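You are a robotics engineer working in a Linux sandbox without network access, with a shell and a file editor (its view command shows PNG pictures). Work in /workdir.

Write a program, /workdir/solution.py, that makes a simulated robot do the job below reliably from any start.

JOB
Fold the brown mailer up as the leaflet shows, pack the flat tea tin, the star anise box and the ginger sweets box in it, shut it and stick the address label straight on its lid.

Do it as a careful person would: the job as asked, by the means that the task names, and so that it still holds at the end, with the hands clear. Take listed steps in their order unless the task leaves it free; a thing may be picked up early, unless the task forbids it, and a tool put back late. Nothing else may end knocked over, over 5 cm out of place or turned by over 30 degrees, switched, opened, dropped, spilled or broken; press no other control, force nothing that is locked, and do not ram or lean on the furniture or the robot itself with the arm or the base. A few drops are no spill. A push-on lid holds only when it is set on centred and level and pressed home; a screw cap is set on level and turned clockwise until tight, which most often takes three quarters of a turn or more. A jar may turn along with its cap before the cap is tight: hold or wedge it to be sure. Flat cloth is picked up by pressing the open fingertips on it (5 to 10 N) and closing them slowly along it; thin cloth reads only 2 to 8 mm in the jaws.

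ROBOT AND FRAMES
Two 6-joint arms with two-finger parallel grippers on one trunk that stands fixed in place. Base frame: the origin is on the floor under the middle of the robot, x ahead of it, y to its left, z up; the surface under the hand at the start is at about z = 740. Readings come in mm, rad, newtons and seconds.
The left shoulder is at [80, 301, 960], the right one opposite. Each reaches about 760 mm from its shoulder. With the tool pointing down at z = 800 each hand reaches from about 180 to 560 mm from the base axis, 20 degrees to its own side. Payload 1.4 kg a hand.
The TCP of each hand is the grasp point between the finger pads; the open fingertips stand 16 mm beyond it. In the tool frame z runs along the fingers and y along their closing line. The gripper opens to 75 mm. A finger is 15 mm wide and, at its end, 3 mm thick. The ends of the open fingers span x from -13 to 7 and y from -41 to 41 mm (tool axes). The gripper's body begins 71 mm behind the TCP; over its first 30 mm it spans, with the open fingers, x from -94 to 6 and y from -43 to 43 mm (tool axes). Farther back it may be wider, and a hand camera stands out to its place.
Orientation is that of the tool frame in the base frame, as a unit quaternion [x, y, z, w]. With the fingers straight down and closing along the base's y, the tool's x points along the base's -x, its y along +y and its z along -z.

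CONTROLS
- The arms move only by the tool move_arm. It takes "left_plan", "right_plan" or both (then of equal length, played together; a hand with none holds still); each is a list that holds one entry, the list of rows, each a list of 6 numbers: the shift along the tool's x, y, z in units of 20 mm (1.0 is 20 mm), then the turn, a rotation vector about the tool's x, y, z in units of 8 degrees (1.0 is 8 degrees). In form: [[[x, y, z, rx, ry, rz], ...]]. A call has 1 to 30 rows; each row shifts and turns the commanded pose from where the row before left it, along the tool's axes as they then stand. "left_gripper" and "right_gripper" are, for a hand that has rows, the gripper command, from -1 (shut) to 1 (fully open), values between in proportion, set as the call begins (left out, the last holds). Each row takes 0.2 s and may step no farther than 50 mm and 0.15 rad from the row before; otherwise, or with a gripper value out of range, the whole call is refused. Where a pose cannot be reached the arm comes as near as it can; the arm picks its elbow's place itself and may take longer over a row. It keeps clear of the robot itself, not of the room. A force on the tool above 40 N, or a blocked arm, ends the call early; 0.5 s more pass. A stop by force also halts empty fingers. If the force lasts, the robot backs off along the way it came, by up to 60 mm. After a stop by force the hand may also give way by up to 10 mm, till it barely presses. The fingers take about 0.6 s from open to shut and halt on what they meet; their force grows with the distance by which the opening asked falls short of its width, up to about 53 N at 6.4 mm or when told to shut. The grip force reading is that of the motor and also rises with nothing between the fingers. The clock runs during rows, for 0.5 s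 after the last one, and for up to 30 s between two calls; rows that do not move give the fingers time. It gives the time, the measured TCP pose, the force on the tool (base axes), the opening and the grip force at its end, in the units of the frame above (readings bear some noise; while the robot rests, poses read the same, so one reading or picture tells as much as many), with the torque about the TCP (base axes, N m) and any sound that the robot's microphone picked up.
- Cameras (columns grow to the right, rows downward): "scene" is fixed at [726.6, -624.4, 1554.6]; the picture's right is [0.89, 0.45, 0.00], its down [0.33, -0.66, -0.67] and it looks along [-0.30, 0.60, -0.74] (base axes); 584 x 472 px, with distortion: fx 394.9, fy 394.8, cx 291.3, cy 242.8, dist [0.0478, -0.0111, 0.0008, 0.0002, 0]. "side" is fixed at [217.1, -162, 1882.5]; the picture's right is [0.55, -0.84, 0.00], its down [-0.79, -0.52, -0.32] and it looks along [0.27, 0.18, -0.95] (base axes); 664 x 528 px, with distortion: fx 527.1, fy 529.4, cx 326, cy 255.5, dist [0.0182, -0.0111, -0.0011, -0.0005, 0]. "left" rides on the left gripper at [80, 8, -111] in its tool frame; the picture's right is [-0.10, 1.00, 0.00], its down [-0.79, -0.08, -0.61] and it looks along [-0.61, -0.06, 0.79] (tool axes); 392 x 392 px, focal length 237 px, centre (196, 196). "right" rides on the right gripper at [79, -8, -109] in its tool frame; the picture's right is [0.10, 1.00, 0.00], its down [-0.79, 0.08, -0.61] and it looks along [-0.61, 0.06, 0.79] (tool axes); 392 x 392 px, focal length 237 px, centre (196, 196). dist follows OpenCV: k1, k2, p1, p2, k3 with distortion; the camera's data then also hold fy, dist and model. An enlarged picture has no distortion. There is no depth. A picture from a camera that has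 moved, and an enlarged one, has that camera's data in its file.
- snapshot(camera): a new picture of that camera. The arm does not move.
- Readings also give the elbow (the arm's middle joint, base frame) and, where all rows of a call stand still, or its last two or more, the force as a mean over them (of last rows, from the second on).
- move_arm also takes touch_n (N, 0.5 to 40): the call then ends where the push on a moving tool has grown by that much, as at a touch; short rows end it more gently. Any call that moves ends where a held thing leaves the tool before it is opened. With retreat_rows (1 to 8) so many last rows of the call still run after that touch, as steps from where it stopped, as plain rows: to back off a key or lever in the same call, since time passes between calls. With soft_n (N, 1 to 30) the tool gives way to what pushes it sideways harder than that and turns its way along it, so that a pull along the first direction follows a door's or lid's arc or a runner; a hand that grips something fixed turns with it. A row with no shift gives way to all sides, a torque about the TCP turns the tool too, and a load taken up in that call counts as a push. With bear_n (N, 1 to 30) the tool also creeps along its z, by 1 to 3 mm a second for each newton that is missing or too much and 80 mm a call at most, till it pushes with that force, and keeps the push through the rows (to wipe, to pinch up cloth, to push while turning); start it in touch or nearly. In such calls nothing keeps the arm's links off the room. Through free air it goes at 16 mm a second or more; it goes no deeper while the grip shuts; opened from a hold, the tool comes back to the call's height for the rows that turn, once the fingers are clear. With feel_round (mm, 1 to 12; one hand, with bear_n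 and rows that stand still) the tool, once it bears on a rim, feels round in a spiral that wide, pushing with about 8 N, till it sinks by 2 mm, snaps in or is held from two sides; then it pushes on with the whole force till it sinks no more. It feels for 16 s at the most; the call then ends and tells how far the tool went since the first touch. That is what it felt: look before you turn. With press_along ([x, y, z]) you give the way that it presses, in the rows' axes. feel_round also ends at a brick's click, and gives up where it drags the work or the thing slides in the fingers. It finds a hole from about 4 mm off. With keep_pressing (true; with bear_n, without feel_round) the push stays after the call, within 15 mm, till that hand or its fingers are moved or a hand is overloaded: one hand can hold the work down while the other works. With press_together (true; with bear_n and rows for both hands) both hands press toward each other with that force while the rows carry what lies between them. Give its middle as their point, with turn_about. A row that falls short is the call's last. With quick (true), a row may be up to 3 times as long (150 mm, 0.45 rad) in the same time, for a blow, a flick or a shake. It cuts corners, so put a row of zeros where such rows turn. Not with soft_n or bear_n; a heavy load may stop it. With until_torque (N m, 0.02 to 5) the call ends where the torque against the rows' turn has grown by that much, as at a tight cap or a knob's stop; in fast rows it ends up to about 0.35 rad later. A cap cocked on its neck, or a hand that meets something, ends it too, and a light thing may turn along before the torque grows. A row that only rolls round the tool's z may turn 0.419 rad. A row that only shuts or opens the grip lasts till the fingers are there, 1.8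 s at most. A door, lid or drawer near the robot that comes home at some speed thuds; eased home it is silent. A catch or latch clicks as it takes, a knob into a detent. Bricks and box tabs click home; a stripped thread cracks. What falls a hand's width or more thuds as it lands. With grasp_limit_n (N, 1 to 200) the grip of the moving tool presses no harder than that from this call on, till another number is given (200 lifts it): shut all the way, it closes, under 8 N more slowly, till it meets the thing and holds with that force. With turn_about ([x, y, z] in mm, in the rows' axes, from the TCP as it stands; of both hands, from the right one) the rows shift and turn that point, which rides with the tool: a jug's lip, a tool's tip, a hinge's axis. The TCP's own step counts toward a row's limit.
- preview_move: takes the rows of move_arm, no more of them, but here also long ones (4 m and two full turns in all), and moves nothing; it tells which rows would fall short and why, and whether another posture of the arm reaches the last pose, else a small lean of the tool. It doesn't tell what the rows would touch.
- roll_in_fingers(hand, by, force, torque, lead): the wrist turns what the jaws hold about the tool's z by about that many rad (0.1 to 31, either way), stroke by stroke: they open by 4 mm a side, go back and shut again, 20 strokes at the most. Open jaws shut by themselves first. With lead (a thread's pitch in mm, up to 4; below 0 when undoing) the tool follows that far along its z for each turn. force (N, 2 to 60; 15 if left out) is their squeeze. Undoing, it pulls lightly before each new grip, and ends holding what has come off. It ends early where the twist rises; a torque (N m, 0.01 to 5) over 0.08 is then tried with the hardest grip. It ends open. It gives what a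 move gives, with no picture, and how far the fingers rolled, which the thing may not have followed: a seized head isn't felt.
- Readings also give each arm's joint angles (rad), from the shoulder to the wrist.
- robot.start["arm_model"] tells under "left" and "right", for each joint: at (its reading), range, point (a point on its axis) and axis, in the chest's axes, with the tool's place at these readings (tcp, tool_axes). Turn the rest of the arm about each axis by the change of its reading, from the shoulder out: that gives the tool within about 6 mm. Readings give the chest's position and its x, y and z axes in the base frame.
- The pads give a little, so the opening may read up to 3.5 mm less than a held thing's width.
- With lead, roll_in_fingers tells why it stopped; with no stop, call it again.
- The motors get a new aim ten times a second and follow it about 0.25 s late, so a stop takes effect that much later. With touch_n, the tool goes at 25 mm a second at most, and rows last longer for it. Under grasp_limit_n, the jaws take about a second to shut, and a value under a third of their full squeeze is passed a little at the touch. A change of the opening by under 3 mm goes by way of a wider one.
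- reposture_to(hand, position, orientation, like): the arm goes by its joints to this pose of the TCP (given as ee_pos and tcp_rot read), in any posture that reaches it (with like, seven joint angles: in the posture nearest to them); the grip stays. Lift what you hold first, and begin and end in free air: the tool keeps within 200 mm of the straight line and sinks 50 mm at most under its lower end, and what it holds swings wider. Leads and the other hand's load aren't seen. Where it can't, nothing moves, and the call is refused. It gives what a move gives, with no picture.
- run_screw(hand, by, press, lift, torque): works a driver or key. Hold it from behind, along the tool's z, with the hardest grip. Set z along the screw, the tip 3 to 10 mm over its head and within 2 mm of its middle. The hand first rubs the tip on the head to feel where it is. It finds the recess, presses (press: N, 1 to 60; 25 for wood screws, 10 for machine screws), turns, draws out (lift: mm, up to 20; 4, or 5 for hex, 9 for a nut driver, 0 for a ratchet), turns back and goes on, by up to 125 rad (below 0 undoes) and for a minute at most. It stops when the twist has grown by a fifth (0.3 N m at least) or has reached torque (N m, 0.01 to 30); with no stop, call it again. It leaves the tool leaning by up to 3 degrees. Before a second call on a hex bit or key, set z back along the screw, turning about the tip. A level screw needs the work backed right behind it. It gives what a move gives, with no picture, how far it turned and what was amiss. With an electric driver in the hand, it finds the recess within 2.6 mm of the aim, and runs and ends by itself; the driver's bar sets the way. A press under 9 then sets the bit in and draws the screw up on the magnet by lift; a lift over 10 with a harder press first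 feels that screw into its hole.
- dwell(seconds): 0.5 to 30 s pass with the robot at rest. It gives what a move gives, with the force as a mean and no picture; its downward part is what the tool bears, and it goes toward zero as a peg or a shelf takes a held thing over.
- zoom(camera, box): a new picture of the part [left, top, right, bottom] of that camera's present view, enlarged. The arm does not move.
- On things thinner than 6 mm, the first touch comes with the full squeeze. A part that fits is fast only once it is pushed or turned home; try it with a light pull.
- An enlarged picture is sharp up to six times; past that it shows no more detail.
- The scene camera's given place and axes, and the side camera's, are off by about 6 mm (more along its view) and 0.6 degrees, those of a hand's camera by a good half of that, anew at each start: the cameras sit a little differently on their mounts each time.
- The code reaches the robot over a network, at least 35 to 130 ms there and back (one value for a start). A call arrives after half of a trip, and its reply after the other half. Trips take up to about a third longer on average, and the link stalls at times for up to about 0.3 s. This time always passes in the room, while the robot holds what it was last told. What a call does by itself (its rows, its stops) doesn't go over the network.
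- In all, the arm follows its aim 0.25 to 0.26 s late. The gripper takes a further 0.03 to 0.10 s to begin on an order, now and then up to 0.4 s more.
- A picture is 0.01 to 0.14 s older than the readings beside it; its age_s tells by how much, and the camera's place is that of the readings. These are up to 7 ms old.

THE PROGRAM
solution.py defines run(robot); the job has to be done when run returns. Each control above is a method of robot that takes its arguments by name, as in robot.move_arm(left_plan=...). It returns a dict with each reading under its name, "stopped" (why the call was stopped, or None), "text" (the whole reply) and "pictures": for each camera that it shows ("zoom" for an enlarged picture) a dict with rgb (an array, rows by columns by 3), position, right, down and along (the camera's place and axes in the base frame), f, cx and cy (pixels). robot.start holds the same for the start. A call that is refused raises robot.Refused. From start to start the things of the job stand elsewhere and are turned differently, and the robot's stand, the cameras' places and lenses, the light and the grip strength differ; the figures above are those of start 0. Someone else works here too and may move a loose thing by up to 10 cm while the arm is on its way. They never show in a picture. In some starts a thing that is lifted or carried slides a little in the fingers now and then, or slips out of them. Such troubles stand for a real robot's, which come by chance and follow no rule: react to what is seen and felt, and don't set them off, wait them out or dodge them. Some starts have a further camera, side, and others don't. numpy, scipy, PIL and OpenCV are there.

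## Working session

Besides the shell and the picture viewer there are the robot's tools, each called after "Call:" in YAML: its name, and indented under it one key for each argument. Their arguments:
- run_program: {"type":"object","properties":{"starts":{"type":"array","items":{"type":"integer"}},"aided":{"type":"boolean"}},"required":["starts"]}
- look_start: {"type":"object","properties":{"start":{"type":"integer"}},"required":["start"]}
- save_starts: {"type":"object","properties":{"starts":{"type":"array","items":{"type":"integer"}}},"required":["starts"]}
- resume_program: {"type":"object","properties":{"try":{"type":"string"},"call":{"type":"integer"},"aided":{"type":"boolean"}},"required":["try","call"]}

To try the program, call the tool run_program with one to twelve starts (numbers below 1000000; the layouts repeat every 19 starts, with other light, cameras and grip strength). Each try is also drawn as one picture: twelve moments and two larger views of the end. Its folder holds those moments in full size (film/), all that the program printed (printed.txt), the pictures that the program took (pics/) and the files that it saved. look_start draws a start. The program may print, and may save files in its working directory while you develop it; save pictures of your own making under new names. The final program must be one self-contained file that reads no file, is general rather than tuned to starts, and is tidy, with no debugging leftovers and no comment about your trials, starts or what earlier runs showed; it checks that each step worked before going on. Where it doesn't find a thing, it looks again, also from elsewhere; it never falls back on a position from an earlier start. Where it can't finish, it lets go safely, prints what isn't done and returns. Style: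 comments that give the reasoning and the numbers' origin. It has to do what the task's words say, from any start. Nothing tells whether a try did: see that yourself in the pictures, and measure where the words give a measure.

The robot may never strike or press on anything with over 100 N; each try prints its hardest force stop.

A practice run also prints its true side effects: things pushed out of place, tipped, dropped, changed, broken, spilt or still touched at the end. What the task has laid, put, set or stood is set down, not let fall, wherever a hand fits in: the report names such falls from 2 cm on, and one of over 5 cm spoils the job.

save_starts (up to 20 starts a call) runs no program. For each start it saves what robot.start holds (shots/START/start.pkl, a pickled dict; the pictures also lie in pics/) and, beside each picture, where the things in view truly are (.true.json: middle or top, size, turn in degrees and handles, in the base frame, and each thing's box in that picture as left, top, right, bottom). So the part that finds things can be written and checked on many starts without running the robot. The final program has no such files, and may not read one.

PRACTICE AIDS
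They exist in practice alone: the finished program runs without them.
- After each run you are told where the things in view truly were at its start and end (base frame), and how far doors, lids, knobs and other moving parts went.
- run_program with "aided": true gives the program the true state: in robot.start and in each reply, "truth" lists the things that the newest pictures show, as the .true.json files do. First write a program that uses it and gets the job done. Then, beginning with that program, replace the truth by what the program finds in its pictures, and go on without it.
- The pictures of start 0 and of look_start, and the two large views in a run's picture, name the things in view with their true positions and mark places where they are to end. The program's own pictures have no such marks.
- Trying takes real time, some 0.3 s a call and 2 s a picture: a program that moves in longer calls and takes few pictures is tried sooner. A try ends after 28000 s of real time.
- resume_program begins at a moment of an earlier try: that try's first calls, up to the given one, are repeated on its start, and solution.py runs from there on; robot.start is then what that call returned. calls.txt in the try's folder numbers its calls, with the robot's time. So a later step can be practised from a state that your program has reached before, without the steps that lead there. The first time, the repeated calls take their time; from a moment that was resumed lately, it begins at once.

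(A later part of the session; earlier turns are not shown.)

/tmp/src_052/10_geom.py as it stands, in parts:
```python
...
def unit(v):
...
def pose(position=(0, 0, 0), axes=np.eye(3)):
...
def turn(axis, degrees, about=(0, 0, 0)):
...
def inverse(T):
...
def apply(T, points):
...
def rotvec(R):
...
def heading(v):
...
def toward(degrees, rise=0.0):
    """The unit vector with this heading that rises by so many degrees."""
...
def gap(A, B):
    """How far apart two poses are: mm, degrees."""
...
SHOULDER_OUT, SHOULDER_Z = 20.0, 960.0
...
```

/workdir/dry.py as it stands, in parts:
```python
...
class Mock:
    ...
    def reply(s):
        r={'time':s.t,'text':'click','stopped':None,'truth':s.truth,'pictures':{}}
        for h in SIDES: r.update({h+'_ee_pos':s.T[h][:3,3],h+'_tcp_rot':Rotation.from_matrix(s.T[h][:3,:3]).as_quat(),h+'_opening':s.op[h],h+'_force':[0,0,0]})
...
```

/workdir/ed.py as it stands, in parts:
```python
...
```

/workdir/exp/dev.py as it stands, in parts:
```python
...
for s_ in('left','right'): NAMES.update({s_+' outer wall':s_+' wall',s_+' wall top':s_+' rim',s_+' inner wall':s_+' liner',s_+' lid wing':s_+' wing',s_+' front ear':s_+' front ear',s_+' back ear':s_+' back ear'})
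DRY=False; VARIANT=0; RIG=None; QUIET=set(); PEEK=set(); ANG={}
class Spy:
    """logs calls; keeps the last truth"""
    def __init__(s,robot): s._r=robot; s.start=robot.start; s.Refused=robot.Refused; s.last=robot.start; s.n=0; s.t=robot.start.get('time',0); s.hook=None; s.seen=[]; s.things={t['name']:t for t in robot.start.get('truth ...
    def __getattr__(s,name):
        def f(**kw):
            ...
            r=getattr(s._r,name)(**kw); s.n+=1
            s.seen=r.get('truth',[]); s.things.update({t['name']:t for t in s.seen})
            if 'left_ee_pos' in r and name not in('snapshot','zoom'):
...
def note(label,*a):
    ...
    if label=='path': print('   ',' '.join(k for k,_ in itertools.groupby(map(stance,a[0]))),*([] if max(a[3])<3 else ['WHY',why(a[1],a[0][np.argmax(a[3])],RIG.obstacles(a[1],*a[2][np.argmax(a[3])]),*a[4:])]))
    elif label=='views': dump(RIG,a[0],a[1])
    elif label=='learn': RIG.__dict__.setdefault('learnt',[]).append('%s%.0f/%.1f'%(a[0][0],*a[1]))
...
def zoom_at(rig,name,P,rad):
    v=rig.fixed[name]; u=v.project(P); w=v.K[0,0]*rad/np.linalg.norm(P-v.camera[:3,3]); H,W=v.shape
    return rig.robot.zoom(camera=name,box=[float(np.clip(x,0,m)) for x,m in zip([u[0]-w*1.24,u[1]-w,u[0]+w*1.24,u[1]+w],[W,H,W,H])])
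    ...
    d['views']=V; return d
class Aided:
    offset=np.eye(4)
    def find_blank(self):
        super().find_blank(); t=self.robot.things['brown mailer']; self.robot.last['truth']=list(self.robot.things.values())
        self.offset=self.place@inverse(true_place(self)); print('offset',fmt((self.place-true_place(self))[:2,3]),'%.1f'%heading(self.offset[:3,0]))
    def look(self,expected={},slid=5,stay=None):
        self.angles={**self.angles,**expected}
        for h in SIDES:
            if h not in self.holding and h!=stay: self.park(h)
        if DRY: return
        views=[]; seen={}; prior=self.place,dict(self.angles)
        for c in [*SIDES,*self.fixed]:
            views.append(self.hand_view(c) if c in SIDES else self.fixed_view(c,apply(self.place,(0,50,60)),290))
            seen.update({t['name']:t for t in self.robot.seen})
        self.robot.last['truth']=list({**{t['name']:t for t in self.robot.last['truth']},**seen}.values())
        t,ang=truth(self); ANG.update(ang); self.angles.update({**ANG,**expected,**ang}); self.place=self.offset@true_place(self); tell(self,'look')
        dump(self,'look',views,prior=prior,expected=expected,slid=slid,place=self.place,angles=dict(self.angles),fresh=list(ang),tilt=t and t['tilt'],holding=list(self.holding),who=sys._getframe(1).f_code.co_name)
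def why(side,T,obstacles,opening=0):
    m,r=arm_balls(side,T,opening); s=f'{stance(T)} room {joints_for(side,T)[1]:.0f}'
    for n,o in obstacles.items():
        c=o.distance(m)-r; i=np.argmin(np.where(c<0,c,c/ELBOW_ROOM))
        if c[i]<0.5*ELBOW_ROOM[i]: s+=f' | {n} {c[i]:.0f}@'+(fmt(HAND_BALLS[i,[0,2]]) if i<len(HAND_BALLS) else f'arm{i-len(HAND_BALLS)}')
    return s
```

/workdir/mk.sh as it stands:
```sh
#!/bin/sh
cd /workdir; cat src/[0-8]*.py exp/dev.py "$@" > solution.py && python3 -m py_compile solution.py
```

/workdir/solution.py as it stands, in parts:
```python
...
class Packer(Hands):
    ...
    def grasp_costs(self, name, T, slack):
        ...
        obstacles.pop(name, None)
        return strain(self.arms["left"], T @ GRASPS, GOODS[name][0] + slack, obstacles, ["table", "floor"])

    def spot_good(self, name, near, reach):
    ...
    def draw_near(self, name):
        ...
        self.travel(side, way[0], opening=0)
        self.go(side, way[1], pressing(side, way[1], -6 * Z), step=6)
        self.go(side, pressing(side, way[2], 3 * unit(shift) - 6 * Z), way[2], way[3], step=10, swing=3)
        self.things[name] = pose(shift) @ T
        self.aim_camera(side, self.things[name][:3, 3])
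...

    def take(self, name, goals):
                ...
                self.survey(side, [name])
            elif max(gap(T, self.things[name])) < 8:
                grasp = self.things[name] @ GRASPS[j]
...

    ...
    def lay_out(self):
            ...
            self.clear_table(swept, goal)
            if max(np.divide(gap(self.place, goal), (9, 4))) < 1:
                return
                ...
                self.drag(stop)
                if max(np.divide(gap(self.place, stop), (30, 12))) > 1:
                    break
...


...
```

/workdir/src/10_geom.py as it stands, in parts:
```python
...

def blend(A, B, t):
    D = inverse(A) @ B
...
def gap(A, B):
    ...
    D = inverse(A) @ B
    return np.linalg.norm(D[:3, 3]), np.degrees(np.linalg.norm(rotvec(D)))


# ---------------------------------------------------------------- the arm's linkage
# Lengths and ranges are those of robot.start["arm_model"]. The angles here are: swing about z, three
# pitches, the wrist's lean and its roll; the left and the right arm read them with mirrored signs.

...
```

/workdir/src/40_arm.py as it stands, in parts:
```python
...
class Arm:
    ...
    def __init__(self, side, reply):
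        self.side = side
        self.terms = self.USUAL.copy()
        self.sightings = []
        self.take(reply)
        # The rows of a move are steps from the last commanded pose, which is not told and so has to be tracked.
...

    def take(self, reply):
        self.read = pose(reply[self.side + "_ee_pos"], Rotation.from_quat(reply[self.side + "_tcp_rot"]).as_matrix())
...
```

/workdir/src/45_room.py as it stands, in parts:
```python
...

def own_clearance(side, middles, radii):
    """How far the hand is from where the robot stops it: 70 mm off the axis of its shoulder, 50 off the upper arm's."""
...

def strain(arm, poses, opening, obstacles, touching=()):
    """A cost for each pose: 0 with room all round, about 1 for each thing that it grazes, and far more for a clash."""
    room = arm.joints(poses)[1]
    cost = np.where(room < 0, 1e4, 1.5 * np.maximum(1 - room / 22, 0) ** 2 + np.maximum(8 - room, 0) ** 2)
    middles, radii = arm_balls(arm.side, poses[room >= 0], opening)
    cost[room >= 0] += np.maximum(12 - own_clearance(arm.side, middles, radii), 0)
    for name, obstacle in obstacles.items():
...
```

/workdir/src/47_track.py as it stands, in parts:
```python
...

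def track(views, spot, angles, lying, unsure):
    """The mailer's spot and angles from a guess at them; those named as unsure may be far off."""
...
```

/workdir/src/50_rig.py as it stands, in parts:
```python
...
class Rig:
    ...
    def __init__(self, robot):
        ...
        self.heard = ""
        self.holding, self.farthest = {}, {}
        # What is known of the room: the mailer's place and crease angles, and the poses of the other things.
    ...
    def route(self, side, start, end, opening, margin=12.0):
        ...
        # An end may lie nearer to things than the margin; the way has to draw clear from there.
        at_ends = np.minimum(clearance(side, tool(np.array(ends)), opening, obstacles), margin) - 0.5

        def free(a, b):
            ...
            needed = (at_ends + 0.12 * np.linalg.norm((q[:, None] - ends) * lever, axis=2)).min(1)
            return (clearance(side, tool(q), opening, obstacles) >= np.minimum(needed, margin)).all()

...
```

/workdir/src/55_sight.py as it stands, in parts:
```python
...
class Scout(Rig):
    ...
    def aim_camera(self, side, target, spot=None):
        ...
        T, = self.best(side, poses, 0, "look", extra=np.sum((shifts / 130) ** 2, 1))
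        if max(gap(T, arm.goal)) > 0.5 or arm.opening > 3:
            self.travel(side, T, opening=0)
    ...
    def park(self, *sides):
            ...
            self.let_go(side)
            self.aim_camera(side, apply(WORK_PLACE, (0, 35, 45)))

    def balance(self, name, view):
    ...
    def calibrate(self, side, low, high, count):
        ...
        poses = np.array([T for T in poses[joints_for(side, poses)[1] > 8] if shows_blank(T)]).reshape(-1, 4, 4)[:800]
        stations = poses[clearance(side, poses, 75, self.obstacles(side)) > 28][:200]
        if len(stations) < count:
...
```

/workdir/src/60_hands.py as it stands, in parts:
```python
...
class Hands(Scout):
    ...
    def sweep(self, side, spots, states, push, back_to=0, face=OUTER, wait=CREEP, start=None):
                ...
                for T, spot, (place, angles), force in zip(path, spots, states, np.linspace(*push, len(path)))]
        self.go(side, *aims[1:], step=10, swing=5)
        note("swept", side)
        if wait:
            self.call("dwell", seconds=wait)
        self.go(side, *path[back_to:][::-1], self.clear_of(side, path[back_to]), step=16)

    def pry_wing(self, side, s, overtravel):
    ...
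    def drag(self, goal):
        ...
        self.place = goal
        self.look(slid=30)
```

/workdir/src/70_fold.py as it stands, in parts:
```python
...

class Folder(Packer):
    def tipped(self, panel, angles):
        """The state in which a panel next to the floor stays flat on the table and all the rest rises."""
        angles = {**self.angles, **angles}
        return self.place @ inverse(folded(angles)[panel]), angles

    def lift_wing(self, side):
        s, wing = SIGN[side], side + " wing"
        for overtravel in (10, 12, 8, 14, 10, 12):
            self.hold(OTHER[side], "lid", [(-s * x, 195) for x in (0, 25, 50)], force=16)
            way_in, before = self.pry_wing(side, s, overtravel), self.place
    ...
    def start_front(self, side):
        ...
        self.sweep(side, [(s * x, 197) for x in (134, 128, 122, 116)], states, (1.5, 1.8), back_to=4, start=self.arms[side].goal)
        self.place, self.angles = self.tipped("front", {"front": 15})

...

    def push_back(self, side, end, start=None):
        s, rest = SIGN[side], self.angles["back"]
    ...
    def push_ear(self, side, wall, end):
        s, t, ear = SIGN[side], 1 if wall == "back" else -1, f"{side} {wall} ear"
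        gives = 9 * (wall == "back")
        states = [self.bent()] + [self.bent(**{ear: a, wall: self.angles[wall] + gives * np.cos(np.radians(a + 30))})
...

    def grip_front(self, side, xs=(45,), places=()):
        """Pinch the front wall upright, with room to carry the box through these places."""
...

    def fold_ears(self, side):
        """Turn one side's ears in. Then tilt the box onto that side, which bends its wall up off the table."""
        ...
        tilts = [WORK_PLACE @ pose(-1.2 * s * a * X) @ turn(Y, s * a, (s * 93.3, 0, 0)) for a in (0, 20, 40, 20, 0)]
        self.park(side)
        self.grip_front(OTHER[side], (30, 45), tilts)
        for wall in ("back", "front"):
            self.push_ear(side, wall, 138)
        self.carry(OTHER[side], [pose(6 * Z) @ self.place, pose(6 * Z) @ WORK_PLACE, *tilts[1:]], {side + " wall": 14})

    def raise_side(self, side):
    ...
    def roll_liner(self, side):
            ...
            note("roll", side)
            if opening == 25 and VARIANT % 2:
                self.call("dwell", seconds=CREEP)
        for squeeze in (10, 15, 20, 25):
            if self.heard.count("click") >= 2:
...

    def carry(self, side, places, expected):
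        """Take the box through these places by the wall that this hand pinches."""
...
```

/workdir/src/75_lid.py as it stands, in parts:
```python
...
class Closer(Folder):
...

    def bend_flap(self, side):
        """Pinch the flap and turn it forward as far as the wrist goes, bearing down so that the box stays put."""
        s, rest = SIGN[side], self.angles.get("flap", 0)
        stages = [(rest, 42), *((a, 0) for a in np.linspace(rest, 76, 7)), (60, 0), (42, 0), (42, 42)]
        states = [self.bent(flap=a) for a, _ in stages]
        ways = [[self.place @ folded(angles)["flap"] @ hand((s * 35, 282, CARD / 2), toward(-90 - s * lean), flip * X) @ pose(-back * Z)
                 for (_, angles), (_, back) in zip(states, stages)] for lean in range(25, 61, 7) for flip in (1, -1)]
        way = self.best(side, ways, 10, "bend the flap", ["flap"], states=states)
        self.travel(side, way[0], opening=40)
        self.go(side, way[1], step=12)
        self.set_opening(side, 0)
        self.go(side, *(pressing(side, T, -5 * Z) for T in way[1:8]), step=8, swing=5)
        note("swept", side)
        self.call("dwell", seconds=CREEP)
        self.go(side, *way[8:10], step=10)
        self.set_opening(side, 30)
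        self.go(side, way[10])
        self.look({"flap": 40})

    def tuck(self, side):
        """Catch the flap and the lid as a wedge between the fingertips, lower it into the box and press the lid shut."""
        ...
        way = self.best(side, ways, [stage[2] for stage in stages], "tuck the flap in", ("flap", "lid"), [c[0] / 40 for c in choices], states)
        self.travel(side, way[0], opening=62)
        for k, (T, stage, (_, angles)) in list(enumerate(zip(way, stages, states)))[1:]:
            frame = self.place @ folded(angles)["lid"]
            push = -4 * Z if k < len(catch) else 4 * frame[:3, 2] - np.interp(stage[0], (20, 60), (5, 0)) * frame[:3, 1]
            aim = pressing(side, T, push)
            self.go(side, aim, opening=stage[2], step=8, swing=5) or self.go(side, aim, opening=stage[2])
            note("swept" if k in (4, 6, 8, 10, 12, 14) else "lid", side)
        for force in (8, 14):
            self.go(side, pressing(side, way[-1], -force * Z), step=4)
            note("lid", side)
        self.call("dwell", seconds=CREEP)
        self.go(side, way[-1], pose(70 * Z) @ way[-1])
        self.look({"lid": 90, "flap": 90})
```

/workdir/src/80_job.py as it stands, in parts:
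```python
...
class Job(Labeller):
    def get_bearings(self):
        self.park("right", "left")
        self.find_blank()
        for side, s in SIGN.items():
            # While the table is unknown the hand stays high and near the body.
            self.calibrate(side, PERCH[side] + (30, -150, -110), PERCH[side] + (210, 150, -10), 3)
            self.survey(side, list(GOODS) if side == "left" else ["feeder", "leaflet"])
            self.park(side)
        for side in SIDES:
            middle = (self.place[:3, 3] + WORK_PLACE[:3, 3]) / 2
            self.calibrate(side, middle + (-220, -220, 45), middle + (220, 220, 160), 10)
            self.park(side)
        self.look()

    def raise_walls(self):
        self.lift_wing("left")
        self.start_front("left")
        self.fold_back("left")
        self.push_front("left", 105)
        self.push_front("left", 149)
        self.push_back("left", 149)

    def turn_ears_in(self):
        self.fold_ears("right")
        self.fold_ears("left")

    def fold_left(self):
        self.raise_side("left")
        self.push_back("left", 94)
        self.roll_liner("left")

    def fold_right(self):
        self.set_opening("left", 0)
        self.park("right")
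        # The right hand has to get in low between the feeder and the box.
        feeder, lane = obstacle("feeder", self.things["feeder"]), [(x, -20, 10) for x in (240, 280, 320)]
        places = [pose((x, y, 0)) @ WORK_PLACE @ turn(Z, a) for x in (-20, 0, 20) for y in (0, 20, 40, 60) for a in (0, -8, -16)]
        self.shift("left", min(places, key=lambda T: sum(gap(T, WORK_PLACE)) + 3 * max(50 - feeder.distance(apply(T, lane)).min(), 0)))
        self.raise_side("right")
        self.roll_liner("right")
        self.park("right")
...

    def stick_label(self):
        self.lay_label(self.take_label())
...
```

```bash
cd /workdir; cat > /tmp/e.py <<'E'
from ed import *
between('45','def own_clearance','def strain','''def own_clearance(side, q):
    """How far the arm is from where the robot, going by these joint readings, stops it.

    That is with the hand 70 mm off the axis of its shoulder or 50 off the upper arm's, or just within the slab's room.
    """
    (middles, radii), n = arm_balls(side, linkage(side, q)[0], 0), len(HAND_BALLS)
    hand, size = middles[..., n - 1::-4, :], radii[n - 1::-4]
    upper_arm = np.linalg.norm(hand[..., None, :] - middles[..., None, n + 2:n + 7, :], axis=-1).min(-1) - 50
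    shoulder = np.linalg.norm(hand - ARM_BASE[side] - np.minimum(hand[..., 2:], SHOULDER_Z) * Z, axis=-1) - 70
    return np.minimum((np.minimum(upper_arm, shoulder) - size).min(-1), (FURNITURE["slab"].distance(middles) - radii).min(-1) + 11)


def clearance(arm, T, opening, obstacles):
    middles, radii = arm_balls(arm.side, T, opening)
    return np.min([own_clearance(arm.side, arm.joints(T)[0])] + [(o.distance(middles) - radii).min(-1) for o in obstacles.values()], 0)


''')
sub('45','''    room = arm.joints(poses)[1]
''','''    q, room = arm.joints(poses)
''')
sub('45','own_clearance(arm.side, middles, radii)','own_clearance(arm.side, q[room >= 0])')
sub('50','clearance(side, tool(np.array(ends))','clearance(arm, tool(np.array(ends))')
sub('50','clearance(side, tool(q)','clearance(arm, tool(q)')
sub('55','clearance(side, poses','clearance(arm, poses')
sub('10','''def blend(''','''def spot_of(T):
    return np.array([*T[:2, 3], heading(T[:3, 0])])


def blend(''')
sub('10','''    return np.linalg.norm(D[:3, 3]), np.degrees(np.linalg.norm(rotvec(D)))
''','''    return np.linalg.norm(D[:3, 3]), np.degrees(np.linalg.norm(rotvec(D)))


def within(A, B, mm, degrees):
    return max(np.divide(gap(A, B), (mm, degrees))) < 1
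''')
between('47','def track(',None,'''def track(views, spot, angles, lying, unsure, wide):
    """The mailer's spot and angles from a guess at them. The angles named as unsure may be far off; if wide, the spot too."""
    angles, outline = dict(angles), Outline(spot, angles, lying)
    if wide:
        spot = spot_of(outline.seek(views, spot[:2] - 170, spot[:2] + 170, (spot[2] - 50, spot[2] + 50))[0])
    spot = spot_of(Outline(spot, angles, lying).refine(views, *spot)[0])
    # An upright back wall stays wherever a touch leaves it, within some 20 degrees.
    for name in ["back"] * (angles["back"] > 30 and "back" not in unsure) + list(unsure) * min(len(unsure), 2):
        guess = unsure.get(name, angles[name])
        tried = np.arange(-15 if name in unsure else guess - 22, min(guess + 25, 100), 1.5 if name in ("back", lying) else 3)
        scores = [evidence(views, spot, {**angles, name: a}, lying) + 3 * np.exp(-((a - guess) / 14) ** 2) for a in tried]
        angles[name] = tried[np.argmax(scores)]
        note("scan", name, tried, scores)
    return polish(views, spot, angles, lying, (10, 6, 4, 3))
''')
sub('55','''        if max(gap(T, arm.goal)) > 0.5 or arm.opening > 3:''','''        if not within(T, arm.goal, 15, 4) or arm.opening > 3:''')
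sub('55','''self.aim_camera(side, apply(WORK_PLACE, (0, 35, 45)))
''','''self.aim_camera(side, apply(WORK_PLACE if self.place is None else self.place, (0, 35, 45)))

    def look(self, expected={}, lying="floor"):
        """Bring the mailer's place and angles up to date. The last step should have left the expected angles."""
        guess = spot_of(self.place @ folded(self.angles)[lying])
        free = [side for side in SIDES if side not in self.holding]
        self.park(*free)
        views = [self.hand_view(side) for side in free]
        views += [self.fixed_view(name, apply(self.place, (0, 50, 60)), 290) for name in self.fixed if name in self.gains]
        for attempt in range(4):
            if attempt > 1:
                views += [self.watch(side, self.place[:3, 3], PERCH[side] + (0, 300 * attempt - 750, 60)) for side in free]
            spot, angles, share = track(views, guess, {**self.angles, **expected}, lying, expected, attempt > 0)
            note("tracked", views, spot, angles, share, lying, expected, guess)
            if share > 0.48:
                self.place, self.angles = laid(spot, angles, lying), angles
                return
        raise Trouble("the mailer is lost from sight")
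''')
E
PYTHONPATH=. python3 /tmp/e.py
cat > /tmp/a.py <<'E'
exec(open('lib.py').read())
st=state_at('52:41',505); rig=Job.__new__(Job); rig.__dict__.update(st); RIG=rig; DRY=True
rig.place=WORK_PLACE
def note(*a): pass
for side in SIDES:
    s=SIGN[side]; o=state_at('52:41',497 if side=='left' else 476)['arms'][OTHER[side]]; rig.arms={**st['arms'],OTHER[side]:o}; rig.place=st['place']
    for lid in (0,-15,-28):
      out=[]
      for end in (76,90,100,110,120,130):
        stages=[(0,0)]+[(end*t,lid*t) for t in (.3,.6,.8,1)]
        states=[rig.bent(flap=a,lid=b) for a,b in stages]
        ch=[(lean,flip,x) for lean in range(25,86,6) for flip in (1,-1) for x in (35,55)]
        ways=np.array([[rig.place@folded(an)["flap"]@hand((s*x,282,CARD/2),toward(-90-s*lean),flip*X) for _,an in states] for lean,flip,x in ch])
        c=np.array([strain(rig.arms[side],ways[:,k],10,rig.obstacles(side,*S),['flap']) for k,S in enumerate(states)]).max(0); i=c.argmin()
        out.append('%d:%.1f%s'%(end,min(c[i],99),ch[i]))
      print(side,lid,*out)
E
python3 /tmp/a.py
```

```text
left 0 76:0.0(61, 1, 55) 90:11.8(79, 1, 55) 100:99.0(25, 1, 35) 110:99.0(25, 1, 35) 120:99.0(25, 1, 35) 130:99.0(25, 1, 35)
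left -15 76:0.0(43, -1, 55) 90:0.2(31, -1, 55) 100:14.6(67, 1, 55) 110:36.0(85, 1, 55) 120:99.0(25, 1, 35) 130:99.0(25, 1, 35)
left -28 76:0.0(43, -1, 55) 90:0.0(37, -1, 55) 100:0.1(37, -1, 35) 110:5.7(25, -1, 55) 120:17.7(79, 1, 55) 130:51.6(85, 1, 55)
right 0 76:0.0(55, 1, 55) 90:1.6(85, 1, 55) 100:40.6(85, 1, 35) 110:99.0(25, 1, 35) 120:99.0(25, 1, 35) 130:99.0(25, 1, 35)
right -15 76:0.0(55, 1, 55) 90:0.2(55, 1, 55) 100:2.2(55, 1, 35) 110:19.1(85, 1, 55) 120:34.3(85, 1, 35) 130:85.2(85, 1, 35)
right -28 76:0.0(55, 1, 55) 90:0.2(55, 1, 55) 100:2.0(55, 1, 35) 110:5.8(55, 1, 35) 120:20.5(55, -1, 55) 130:38.9(85, 1, 55)
```

```bash
cd /workdir; cat > /tmp/e.py <<'E'
from ed import *
between('exp/dev.py','class Aided:','def why(','''class Aided:
    offset=np.eye(4)
    def find_blank(self):
        super().find_blank()
        if 'brown mailer' not in self.robot.things: return
        self.robot.last['truth']=list(self.robot.things.values())
        self.offset=self.place@inverse(true_place(self)); print('offset',fmt((self.place-true_place(self))[:2,3]),'%.1f'%heading(self.offset[:3,0]))
    def look(self,expected={},lying='floor'):
        if DRY:
            flat=self.place@folded(self.angles)[lying]; self.angles={**self.angles,**expected}; self.place=laid(spot_of(flat),self.angles,lying)
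            return self.park(*[h for h in SIDES if h not in self.holding])
        self.robot.fresh={}; self.who=sys._getframe(1).f_code.co_name
        super().look(expected,lying)
def tracked(rig,views,spot,angles,share,lying,expected,guess):
    s=f'#{rig.robot.n} look {rig.who[:6]}: {fmt(spot)} sh {share*100:.0f}'; r=rig.robot; ang={}; P=None
    if 'brown mailer' in r.fresh:
        r.last['truth']=list({**{t['name']:t for t in r.last['truth']},**r.fresh}.values()); t,ang=truth(rig); ANG.update(ang); TOLD.update(ang); P=rig.offset@true_place(rig)
        e=spot_of(inverse(P)@laid(spot,{},'floor'))
        if abs(e).max()>1.5 and lying=='floor': s+=' ERR '+fmt(e)
        if t['tilt']: s+=f" tilt{t['tilt']}"
    for n,a in angles.items():
        off=n in ang and abs(ang[n]-a)>4
        if n in expected or abs(a-rig.angles[n])>4 or (off and abs(ang[n]-a)>7): s+=f' {short(n)}={a:.0f}'+(f'/{ang[n]:.0f}' if off else '')
    print(s); dump(rig,'look',views,prior=(laid(guess,{},'floor'),{**rig.angles,**expected}),expected=expected,place=laid(spot,{},'floor') if P is None else P,angles={**angles,**ang},fresh=list(ang),tilt=0,holding=[],who=rig.who,lying=lying)
''')
sub('exp/dev.py',"s.seen=r.get('truth',[]);","s.seen=r.get('truth',[]); s.fresh.update({t['name']:t for t in s.seen if name in('snapshot','zoom')});")
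sub('exp/dev.py',"s.seen=[];","s.seen=[]; s.fresh={};")
sub('exp/dev.py',"    elif label=='views'","    elif label=='tracked': tracked(RIG,*a)\n    elif label=='views'")
sub('exp/dev.py',"H,W=v.shape","W,H=v.size")
sub('exp/dev.py',"QUIET=set()","QUIET={'scan'}")
E
PYTHONPATH=. python3 /tmp/e.py
cat > exp/a.py <<'E'
class J(Aided,Job): pass
STEPS='get_bearings lay_out raise_walls turn_ears_in fold_left fold_right pack_goods shut stick_label'.split()
TAIL=4
def run(robot):
    if DRY: return go(robot)
    out=sys.stdout; sys.stdout=open('log.txt','w',buffering=1); t0=time.time()
    try: go(robot)
    except Exception: print(traceback.format_exc()[-900:])
    sys.stdout=out; L=open('log.txt').read().split('\n'); print('\n'.join(L[:1]+L[1:][-TAIL:]),'real %.0f cpu %.0f'%(time.time()-t0,time.process_time()))
def go(robot,first=None,last='stick_label'):
    rig=begin(robot,J); QUIET.update(['under','path','lag','pry','push','up','set','lid','drawn','fixed'])
    print('tag',rig.tag)
    for s in STEPS[STEPS.index(first or getattr(rig,'next',STEPS[0])):STEPS.index(last)+1]:
        try: getattr(rig,s)()
        except Trouble as e: print('TROUBLE',s,e,[f.name for f in traceback.extract_tb(e.__traceback__)][2:]); break
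        rig.next=(STEPS+[None])[STEPS.index(s)+1]; mark(rig,s)
    mark(rig,'end')
E
cat > exp/t.py <<'E'
def go(robot):
    rig=begin(robot,J); QUIET.add('under'); st=rig.stroke
    def stroke(side,spots,states,*a):
        P=st(side,spots,states,*a)
        for T,sp,(pl,an) in list(zip(P,spots,states))[:7]:
            n=panel_at(sp); F=pl@folded(an)[n]; sk=apply(inverse(F)@T,FINGER_SKIN); ov=np.array([depth_in(n,p)>0 for p in sk]); far=ov&(FINGER_SKIN[:,2]<0)
            print('   ear %.0f back %.0f'%(an[n],an['back']),'tip',apply(inverse(F)@T,TIP),'contact',sk[ov][sk[ov][:,2].argmax()],'graze',sk[far][sk[far][:,2].argmax()] if far.any() else '','dir',(inverse(F)@T)[:3,2])
        return P
    rig.stroke=stroke; rig.push_ear(os.environ['S'],'back',138)
E
./mk.sh exp/a.py exp/t.py; S=right python3 dry.py 52:56 308;  S=right python3 dry.py 52:39 244; S=left python3 dry.py 52:56 343;  S=left python3 dry.py 52:39 279
```

```text
Traceback (most recent call last):
  File "/workdir/dry.py", line 6, in <module>
    n,st=pickle.load(open(max(fs,key=os.path.getmtime),'rb')); st=thaw(st)
                          ~~~^^^^^^^^^^^^^^^^^^^^^^^^^
ValueError: max() iterable argument is empty
Traceback (most recent call last):
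  File "/workdir/dry.py", line 6, in <module>
    n,st=pickle.load(open(max(fs,key=os.path.getmtime),'rb')); st=thaw(st)
                          ~~~^^^^^^^^^^^^^^^^^^^^^^^^^
ValueError: max() iterable argument is empty
Traceback (most recent call last):
  File "/workdir/dry.py", line 6, in <module>
    n,st=pickle.load(open(max(fs,key=os.path.getmtime),'rb')); st=thaw(st)
                          ~~~^^^^^^^^^^^^^^^^^^^^^^^^^
ValueError: max() iterable argument is empty
Traceback (most recent call last):
  File "/workdir/dry.py", line 6, in <module>
    n,st=pickle.load(open(max(fs,key=os.path.getmtime),'rb')); st=thaw(st)
                          ~~~^^^^^^^^^^^^^^^^^^^^^^^^^
ValueError: max() iterable argument is empty
```

```bash
cd /workdir; ./mk.sh exp/a.py exp/t.py; S=right python3 dry.py 52:56 309;  S=right python3 dry.py 52:39 245; S=left python3 dry.py 52:56 344;  S=left python3 dry.py 52:39 280
```

```text
    90/43/-75 78/32/-75 63/32/-75
   ear -10 back 84 tip [134.   86.  -12.3] contact [143.9  90.2  -3. ] graze [143.4 109.3  -5. ] dir [-0.7 -0.7 -0.2]
   ear -0 back 92 tip [134.   86.   -6.6] contact [143.6  90.2  -0. ] graze [141.2 104.6  -3.8] dir [-0.7 -0.7 -0. ]
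   ear 13 back 90 tip [134.   86.   -5.3] contact [135.8  85.1  -0. ] graze [141.8 104.5  -3.9] dir [-0.7 -0.7  0.1]
   ear 27 back 89 tip [134.   86.   -4.9] contact [133.4  88.7   0. ] graze [142.1 104.4  -5. ] dir [-0.7 -0.7  0.3]
   ear 41 back 87 tip [134.  86.  -5.] contact [134.7  88.5  -0. ] graze [142.3 104.3  -6.5] dir [-0.6 -0.7  0.4]
   ear 55 back 85 tip [134.   86.   -4.7] contact [135.9  88.4  -0. ] graze [142.2 104.1  -7.8] dir [-0.5 -0.7  0.5]
   ear 69 back 82 tip [134.   86.   -4.2] contact [136.6  88.7  -0. ] graze [138.6 101.1 -16.2] dir [-0.6 -0.5  0.7]
  #310 click
  #311 click
  #312 click
  #313 click
  #314 click
    49/53/180
  #315 click
dry ok: 6 calls, 23 s, cpu 3
    90/43/-75 78/32/-75 63/32/-75
   ear -12 back 84 tip [134.   86.  -12.6] contact [143.6  90.3  -3. ] graze [143.2 109.3  -5.2] dir [-0.7 -0.7 -0.3]
   ear -2 back 92 tip [134.   86.   -6.9] contact [143.3  90.3   0. ] graze [141.1 104.6  -4.1] dir [-0.7 -0.7 -0. ]
   ear 12 back 91 tip [134.   86.   -5.3] contact [135.7  85.2   0. ] graze [141.7 104.6  -3.9] dir [-0.7 -0.7  0.1]
   ear 26 back 89 tip [134.   86.   -4.9] contact [133.2  88.7  -0. ] graze [142.  104.5  -4.9] dir [-0.7 -0.7  0.3]
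   ear 40 back 87 tip [134.   86.   -4.7] contact [134.   89.1   0. ] graze [143. 101. -14.] dir [-0.8 -0.5  0.3]
   ear 54 back 85 tip [134.   86.   -4.6] contact [135.3  88.9  -0. ] graze [142.9 102.7 -15. ] dir [-0.7 -0.5  0.5]
   ear 68 back 83 tip [134.   86.   -4.2] contact [136.4  88.8  -0. ] graze [140.8 102.7 -16.2] dir [-0.6 -0.5  0.7]
  #246 click
  #247 click
  #248 click
  #249 click
  #250 click
    47/55/-180
  #251 click
dry ok: 6 calls, 23 s, cpu 3
    0/54/135 0/54/150
   ear 88 back 85 tip [-134.    86.    -9.9] contact [-143.5   97.1   -3. ] graze [-142.4  105.6   -6.4] dir [ 0.6 -0.8  0.1]
   ear 98 back 80 tip [-134.    86.    -4.3] contact [-144.2   91.5    0. ] graze [-143.6  103.1   -1.9] dir [ 0.7 -0.7  0.2]
   ear 102 back 79 tip [-134.    86.    -3.6] contact [-143.2   89.9    0. ] graze [-143.9  103.    -1.8] dir [ 0.7 -0.7  0.3]
   ear 106 back 79 tip [-134.    86.    -3.3] contact [-137.9   83.6   -0. ] graze [-144.1  103.    -2.3] dir [ 0.7 -0.7  0.3]
   ear 110 back 78 tip [-134.   86.   -3.] contact [-138.1   83.6    0. ] graze [-144.3  102.9   -2.8] dir [ 0.7 -0.7  0.3]
   ear 114 back 78 tip [-134.    86.    -2.7] contact [-138.3   83.6    0. ] graze [-144.4  102.8   -3.2] dir [ 0.6 -0.7  0.4]
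   ear 118 back 78 tip [-134.    86.    -2.4] contact [-138.5   83.6    0. ] graze [-144.4  102.8   -3.7] dir [ 0.6 -0.7  0.4]
  #345 click
  #346 click
  #347 click
  #348 click
  #349 click
    -49/56/-180
  #350 click
dry ok: 6 calls, 22 s, cpu 3
    -90/43/60 -78/32/60 -63/32/60
   ear -12 back 75 tip [-134.    86.   -12.2] contact [-143.9   90.7   -3. ] graze [-143.2  109.6   -5.7] dir [ 0.7 -0.7 -0.2]
   ear -2 back 83 tip [-134.    86.    -6.4] contact [-143.5   90.6   -0. ] graze [-141.   104.7   -4.4] dir [ 0.7 -0.7  0. ]
   ear 12 back 82 tip [-134.    86.    -5.3] contact [-135.9   85.4   -0. ] graze [-141.4  104.7   -4.6] dir [ 0.7 -0.7  0.2]
   ear 26 back 80 tip [-134.    86.    -4.8] contact [-133.3   88.8    0. ] graze [-141.6  104.6   -5.5] dir [ 0.7 -0.7  0.3]
   ear 40 back 78 tip [-134.    86.    -4.9] contact [-134.6   88.7    0. ] graze [-141.6  104.5   -6.9] dir [ 0.6 -0.7  0.4]
   ear 54 back 76 tip [-134.    86.    -4.7] contact [-135.8   88.5   -0. ] graze [-141.5  104.4   -8. ] dir [ 0.5 -0.7  0.6]
   ear 68 back 74 tip [-134.    86.    -3.9] contact [-136.6   89.1   -0. ] graze [-143.4  102.1  -11.5] dir [ 0.5 -0.5  0.7]
  #281 click
  #282 click
  #283 click
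  #284 click
  #285 click
    -48/55/-180
  #286 click
dry ok: 6 calls, 23 s, cpu 3
```

```bash
cd /workdir; cat > /tmp/e.py <<'E'
from ed import *
# ---- hands
sub('60','''        self.go(side, *aims[1:], step=10, swing=5)
        note("swept", side)
        if wait:
            self.call("dwell", seconds=wait)
        self.go(side, *path[back_to:][::-1], self.clear_of(side, path[back_to]), step=16)
''','''        if not self.go(side, *aims[1:], step=10, swing=5):
            # Something is in the way: go back from where the hand was stopped.
            path, back_to, wait = path[:1 + np.argmin([gap(T, self.arms[side].pose)[0] for T in path])], 0, 0
        note("swept", side)
        if wait:
            self.call("dwell", seconds=wait)
        self.go(side, *path[back_to:][::-1], self.clear_of(side, path[back_to]), step=16)
''')
sub('60','self.look(slid=30)','self.look()')
# ---- goods
sub('65','''        return strain(self.arms["left"], T @ GRASPS, GOODS[name][0] + slack, obstacles, ["table", "floor"])
''','''        arm = self.arms["left"]
        out_of_reach = arm.joints(pose(50 * Z) @ T @ GRASPS)[1] < 2
        return strain(arm, T @ GRASPS, GOODS[name][0] + slack, obstacles, ["table", "floor"]) + 99 * out_of_reach
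''')
sub('65','''        self.go(side, way[1], pressing(side, way[1], -6 * Z), step=6)
        self.go(side, pressing(side, way[2], 3 * unit(shift) - 6 * Z), way[2], way[3], step=10, swing=3)
''','''        self.go(side, way[1], pressing(side, way[1], -9 * Z), step=6)
        self.go(side, *(pressing(side, T, 5 * unit(shift) - 10 * Z) for T in way[1:3]), way[2], way[3], step=10, swing=3)
''')
sub('65','elif max(gap(T, self.things[name])) < 8:','elif within(T, self.things[name], 8, 8):')
sub('65','if max(np.divide(gap(self.place, goal), (9, 4))) < 1:','if within(self.place, goal, 9, 4):')
sub('65','if max(np.divide(gap(self.place, stop), (30, 12))) > 1:','if not within(self.place, stop, 30, 12):')
# ---- folding
sub('70','''class Folder(Packer):
''','''class Folder(Packer):
    def ensure(self, name, least, step, *arguments):
        """Repeat a step till this crease is seen to stand at the least angle that will do."""
        for _ in range(4):
            if self.angles[name] < least:
                step(*arguments)
        if self.angles[name] < least:
            raise Trouble(f"the {name} would not stay folded")

''')
sub('70','''        s, wing = SIGN[side], side + " wing"
        sag = {''','''        s, wing = SIGN[side], side + " wing"
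        self.lift_wing(side)
        sag = {''')
between('70','''        self.place, self.angles = self.tipped("front", {"front": 15})''','    def push_back','''        self.look({"front": 15}, lying="front")

    def start_back(self, side):
        """Held down by its bent front, the blank stands up like a seesaw, and a finger gets under its far end."""
        s = SIGN[side]
        if self.angles["front"] >= 10:
            self.place, self.angles = self.tipped("front", {})
            self.hold(OTHER[side], "front", [(s * 30, -80)])
            self.look({"front": 15}, lying="front")
        self.ensure("front", 10, self.start_front, side)
        flat = self.place @ folded(self.angles)["front"]
        self.approach(side, self.stroke(side, 3 * [(s * 62, 256)], [(flat, {**self.angles, "back": a}) for a in (12, 20, 30)])[0])
        self.let_go(OTHER[side])
        self.place = flat
        self.angles.update(front=self.angles["front"] + 6, back=0.0, lid=0.0)
        self.push_back(side, 105, start=self.arms[side].goal)

''')
between('70','        gives = 9 *','    def grip_front','''        # The path rises as if the wall leant outward: an ear that is pressed down jams on the floor.
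        leans = self.angles[wall], min(self.angles[wall], 71 if wall == "back" else 85)
        # An ear that a hand has brushed may stand farther out than is seen.
        first = self.angles[ear] - 8
        states = [self.bent(**{ear: a, wall: np.interp(a, (0, 35), leans)}) for a in (first, *np.linspace(first + 12, end, 11))]
        self.crease(side, ear, [(s * 134, t * 83)], states, (2.5, 3.3))

''')
between('70','    def grip_front','    def fold_ears','''    def grip_front(self, side, places=()):
        """Pinch the front wall upright, with room to carry the box through these places."""
        choices = [(x, a, s) for x in (30, 45) for a in range(-40, 51, 5) for s in (1, -1)]
        grasps = [pose((SIGN[side] * x, -59.1, 36)) @ turn(Y, SIGN[side] * a) @ hand((0, 0, 0), -Z, s * X) for x, a, s in choices]
        self.park(OTHER[side])
        for _ in range(3):
            self.let_go(side)
            states = [(place, {**self.angles, "front": 90}) for place in (self.place, *places)]
            T = self.best(side, [[place @ G for place, _ in states] for G in grasps], 4, "hold the front wall", ["front"],
                          [((a - 45) / 14) ** 2 for _, a, _ in choices], states)[0]
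            outward = pose(-35 * np.cos(np.radians(self.angles["front"])) * self.place[:3, 1])
            self.travel(side, pose(55 * Z) @ outward @ T, opening=44)
            self.holding[side] = 22, [50 * Z - 20 * T[:3, 2]]
            if self.go(side, outward @ T, T, step=12) and self.pinch(side):
                return self.look({"front": 90})
            self.let_go(side)
            self.look({"front": 85})
        raise Trouble("the front wall could not be pinched")

    def pinch(self, side):
        """Shut the fingers, and tell whether one thickness of card is between them; it reads about 2 mm."""
        self.set_opening(side, 0, grasp_limit_n=200)
        note("pinch", side)
        return 0.8 < self.arms[side].opening < 6

''')
sub('70','''        self.park(side)
        self.grip_front(OTHER[side], (30, 45), tilts)
        for wall in ("back", "front"):
            self.push_ear(side, wall, 138)
        self.carry(OTHER[side], [pose(6 * Z) @ self.place, pose(6 * Z) @ WORK_PLACE, *tilts[1:]], {side + " wall": 14})
''','''        self.grip_front(OTHER[side], tilts)
        for wall in ("back", "front"):
            self.ensure(f"{side} {wall} ear", 68, self.push_ear, side, wall, 138)
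        self.ensure(side + " wall", 8, self.carry, OTHER[side], tilts, {side + " wall": 13})
''')
between('70','    def carry(',None,'''    def carry(self, side, places, expected={}):
        """Lift the box by the wall that this hand pinches, and take it through these places."""
        way = [pose(6 * Z) @ self.place, pose(6 * Z) @ places[0], *places]
        self.go(side, *(way @ inverse(self.place) @ self.arms[side].goal), step=12, swing=5)
        self.place = places[-1]
        self.look(expected)
''')
sub('70','''            if opening == 25 and VARIANT % 2:
                self.call("dwell", seconds=CREEP)
''','')
between('70','        for squeeze in (10, 15, 20, 25):','    def carry(','''        # The liner's edge now stands on the floor. Each squeeze lifts it and brings it nearer, till a wipe sets the tabs in.
        for squeeze in (12, 17, 21, 25, 28, 30):
            if self.heard.count("click") < 2:
                self.go(side, astride(16, 18), opening=16)
                self.go(side, astride(12, 30))
                self.go(side, astride(9, 30), opening=0, grasp_limit_n=squeeze)
                note("squeezed", side)
                self.go(side, pressing(side, astride(9, 20), -min(squeeze, 22) * Z), step=3)
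                note("wiped", side)
        locked = self.heard.count("click") >= 2
        self.go(side, astride(9, 20), opening=24 if locked else 60, grasp_limit_n=200)
        self.holding[side] = 22 * locked, [65 * Z]
        if locked:
            self.angles.update({f"{side} {name}": 90.0 for name in ("wall", "front ear", "back ear")}, front=90.0, back=90.0)
            self.angles.update({side + " rim": 81.0, side + " liner": 99.0})
            self.locked.add(side)
        else:
            self.let_go(side)
            self.look({side + " wall": 70, side + " rim": 65, side + " liner": 45})

''')
sub('50','self.holding, self.farthest = {}, {}','self.holding, self.farthest, self.locked = {}, {}, set()')
# ---- lid
between('75','    def bend_flap','    def tuck','''    def bend_flap(self, side):
        """Pinch the flap and turn it forward. The wrist doesn't go far enough for that, so the lid is leant back too."""
        s, lid, rest = SIGN[side], self.angles["lid"], self.angles["flap"]
        # Each stage: the angles of lid and flap, and how far the hand is drawn back.
        stages = [(lid, rest, 42), *np.linspace((lid, rest, 0), (-27, 101, 0), 8), (-17, 80, 0), (-6, 58, 0), (-6, 58, 42)]
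        states = [self.bent(lid=a, flap=b) for a, b, _ in stages]
        ways = [[self.place @ folded(angles)["flap"] @ hand((s * x, 282, CARD / 2), toward(-90 - s * lean), flip * X) @ pose(-back * Z)
                 for (_, angles), (*_, back) in zip(states, stages)] for x in (35, 50) for lean in range(25, 62, 6) for flip in (1, -1)]
        way = self.best(side, ways, 10, "bend the flap", ["flap"], states=states)
        self.travel(side, way[0], opening=40)
        if self.go(side, way[1], step=12) and self.pinch(side):
            self.go(side, *(pressing(side, T, 4 * self.place[:3, 1]) for T in way[2:9]), step=8, swing=5)
            note("swept", side)
            self.call("dwell", seconds=CREEP)
            self.go(side, *way[9:11], step=10)
        self.set_opening(side, 30)
        self.go(side, self.arms[side].goal @ pose(-42 * Z))
        self.look({"lid": -5, "flap": 58})

''')
between('75','        self.travel(side, way[0], opening=62)',None,'''        self.travel(side, way[0], opening=62)
        planned_at = self.place
        for k, (T, stage, (_, angles)) in list(enumerate(zip(way, stages, states)))[1:]:
            if k == len(catch) and not self.wedged(side):
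                return
            T, frame = self.place @ inverse(planned_at) @ T, self.place @ folded(angles)["lid"]
            push = -4 * Z if k < len(catch) else 4 * frame[:3, 2] - np.interp(stage[0], (20, 60), (5, 0)) * frame[:3, 1]
            aim = pressing(side, T, push)
            # The call ends early where the flap slips off the finger, as it is meant to.
            if not self.go(side, aim, opening=stage[2], step=8, swing=5):
                self.go(side, aim, opening=stage[2])
            note("swept" if k in (2, 4, 6, 8, 10, 12, 14) else "lid", side)
        self.go(side, *(pressing(side, T, -force * Z) for force in (8, 14)), step=4)
        self.call("dwell", seconds=CREEP)
        self.go(side, T, pose(70 * Z) @ T)
        self.angles.update(lid=90.0, flap=90.0)
        self.look({"lid": 90, "flap": 90})

    def wedged(self, side):
        """Take the other hand out of the lid's way, and tell by its camera whether this one has caught the flap."""
        self.holding[side] = 75, [-50 * self.arms[side].pose[:3, 2]]
        self.angles.update(lid=15.0, flap=120.0)
        self.let_go(OTHER[side])
        self.look({"lid": 15, "flap": 120})
        if self.angles["flap"] > 100:
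            return self.holding.pop(side)
        self.let_go(side)
        self.look({"lid": 10, "flap": 60})
''')
sub('47','min(guess + 25, 100)','guess + 25')
# ---- job
between('80','    def get_bearings','    def stick_label','''    def get_bearings(self):
        """Find everything and calibrate both arms on the blank; if that is moved meanwhile, begin again."""
        for attempt in range(3):
            self.place = None
            for arm in self.arms.values():
                arm.forget()
            try:
                self.park("right", "left")
                self.find_blank()
                place = self.place
                for side in SIDES:
                    # While the table is unknown the hand stays high and near the body.
                    self.calibrate(side, PERCH[side] + (30, -150, -110), PERCH[side] + (210, 150, -10), 3)
                    self.survey(side, list(GOODS) if side == "left" else ["feeder", "leaflet"])
                    self.park(side)
                for side in SIDES:
                    middle = (place[:3, 3] + WORK_PLACE[:3, 3]) / 2
                    self.calibrate(side, middle + (-220, -220, 45), middle + (220, 220, 160), 10)
                    self.park(side)
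                self.look()
                if within(self.place, place, 2.5, 1):
                    return
                raise Trouble("the blank does not lie still")
            except Trouble as trouble:
                note("again", trouble)
                if attempt == 2:
                    raise

    def raise_walls(self):
        self.ensure("back", 30, self.start_back, "left")
        self.ensure("front", 38, self.push_front, "left", 105)
        self.ensure("front", 77, self.push_front, "left", 149)
        self.ensure("back", 78, self.push_back, "left", 149)

    def turn_ears_in(self):
        self.fold_ears("right")
        self.fold_ears("left")

    def lock_side(self, side):
        self.ensure(side + " wall", 28, self.raise_side, side)
        for _ in range(3):
            # Unless the back stands upright, its ear's corner stands in the way of the rim.
            self.ensure("back", 84, self.push_back, side, 94)
            self.roll_liner(side)
            if side in self.locked:
                return
        raise Trouble(f"the {side} liner's tabs did not click into their slots")

    def fold_left(self):
        self.lock_side("left")

    def fold_right(self):
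        self.set_opening("left", 0)
        self.park("right")
        # The right hand has to get in low between the feeder and the box.
        feeder, lane = obstacle("feeder", self.things["feeder"]), [(x, -20, 10) for x in (240, 280, 320)]
        places = [pose((x, y, 0)) @ WORK_PLACE @ turn(Z, a) for x in (-20, 0, 20) for y in (0, 20, 40, 60) for a in (0, -8, -16)]
        place = min(places, key=lambda T: sum(gap(T, WORK_PLACE)) + 3 * max(50 - feeder.distance(apply(T, lane)).min(), 0))
        self.carry("left", [place], {"right wall": 10})
        self.lock_side("right")
        self.park("right")
        self.carry("left", [WORK_PLACE])
        self.let_go("left")
        self.look()

    def pack_goods(self):
        for name in PACKED:
            self.pack(name)
        self.look()

    def shut(self):
        for side in ("right", "left"):
            self.grip_front(OTHER[side])
            self.ensure(side + " wing", 72, self.push_wing, side, 140)
        self.ensure("lid", 84, self.close_lid, "left")

    def close_lid(self, side):
        if OTHER[side] not in self.holding:
            self.grip_front(OTHER[side])
        self.ensure("flap", 46, self.bend_flap, side)
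        self.tuck(side)

''')
sub('40','''        self.terms = self.USUAL.copy()
        self.sightings = []
        self.take(reply)''','''        self.forget()
        self.take(reply)''')
sub('40','''    def take(self''','''    def forget(self):
        self.terms, self.sightings = self.USUAL.copy(), []

    def take(self''')
sub('exp/dev.py',"    def look(self,expected={},lying='floor'):","    def pinch(self,side): return super().pinch(side) or DRY\n    def look(self,expected={},lying='floor'):")
sub('dry.py',"'text':'click'","'text':'time click click'")
E
PYTHONPATH=. python3 /tmp/e.py && ./mk.sh exp/a.py && (grep -a '== lay_out' runs/052_start*/log.txt; export OMP_NUM_THREADS=1; python3 dry.py 52:47 170 > /tmp/o1 2>&1 & python3 dry.py 52:39 157 > /tmp/o2 2>&1; wait; for f in /tmp/o1 /tmp/o2; do grep -v 'roll:\|swept\|pinch' $f | cut -c1-200; done)
```

```text
runs/052_start39/log.txt:#157 == lay_out t=308:
runs/052_start41/log.txt:#168 == lay_out t=328:
runs/052_start45/log.txt:#163 == lay_out t=331:
runs/052_start47/log.txt:#170 == lay_out t=314:
runs/052_start50/log.txt:#155 == lay_out t=294:
runs/052_start56/log.txt:#221 == lay_out t=429:
tag 231738-1553
    l fold the flap cost max 2.7 at 0, mean 1.8
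    l fold the front cost max 8.4 at 0, mean 1.3
    l hold the front wall cost max 1.6 at 0, mean 1.6
    r hold the front wall cost max 2.1 at 3, mean 1.9
    l set the ginger sweets box down cost max 2.4 at 0, mean 2.4
Traceback (most recent call last):
  File "/workdir/dry.py", line 32, in <module>
    t0=time.time(); m=Mock(); run(m); print('dry ok: %d calls, %.0f s, cpu %.0f'%(m.n-n,m.t-t,time.time()-t0))
                              ~~~^^^
  File "<string>", line 2149, in run
  File "<string>", line 2158, in go
  File "<string>", line 1968, in pack_goods
  File "<string>", line 1482, in pack
  File "<string>", line 1466, in transfer
  File "<string>", line 1446, in take
  File "<string>", line 1403, in spot_good
  File "<string>", line 1043, in hand_view
  File "<string>", line 1999, in f
AttributeError: 'Mock' object has no attribute 'snapshot'
tag 231737-8606
    l fold the flap cost max 4.6 at 0, mean 2.3
    l fold the flap cost max 1.9 at 1, mean 0.6
    l fold the front cost max 4.3 at 0, mean 0.7
    l hold the front wall cost max 1.6 at 0, mean 1.6
    r hold the front wall cost max 2.2 at 3, mean 2.0
    l set the ginger sweets box down cost max 2.4 at 0, mean 2.4
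Traceback (most recent call last):
  File "/workdir/dry.py", line 32, in <module>
    t0=time.time(); m=Mock(); run(m); print('dry ok: %d calls, %.0f s, cpu %.0f'%(m.n-n,m.t-t,time.time()-t0))
                              ~~~^^^
  File "<string>", line 2149, in run
  File "<string>", line 2158, in go
  File "<string>", line 1968, in pack_goods
  File "<string>", line 1482, in pack
  File "<string>", line 1466, in transfer
  File "<string>", line 1446, in take
  File "<string>", line 1403, in spot_good
  File "<string>", line 1043, in hand_view
  File "<string>", line 1999, in f
AttributeError: 'Mock' object has no attribute 'snapshot'
```

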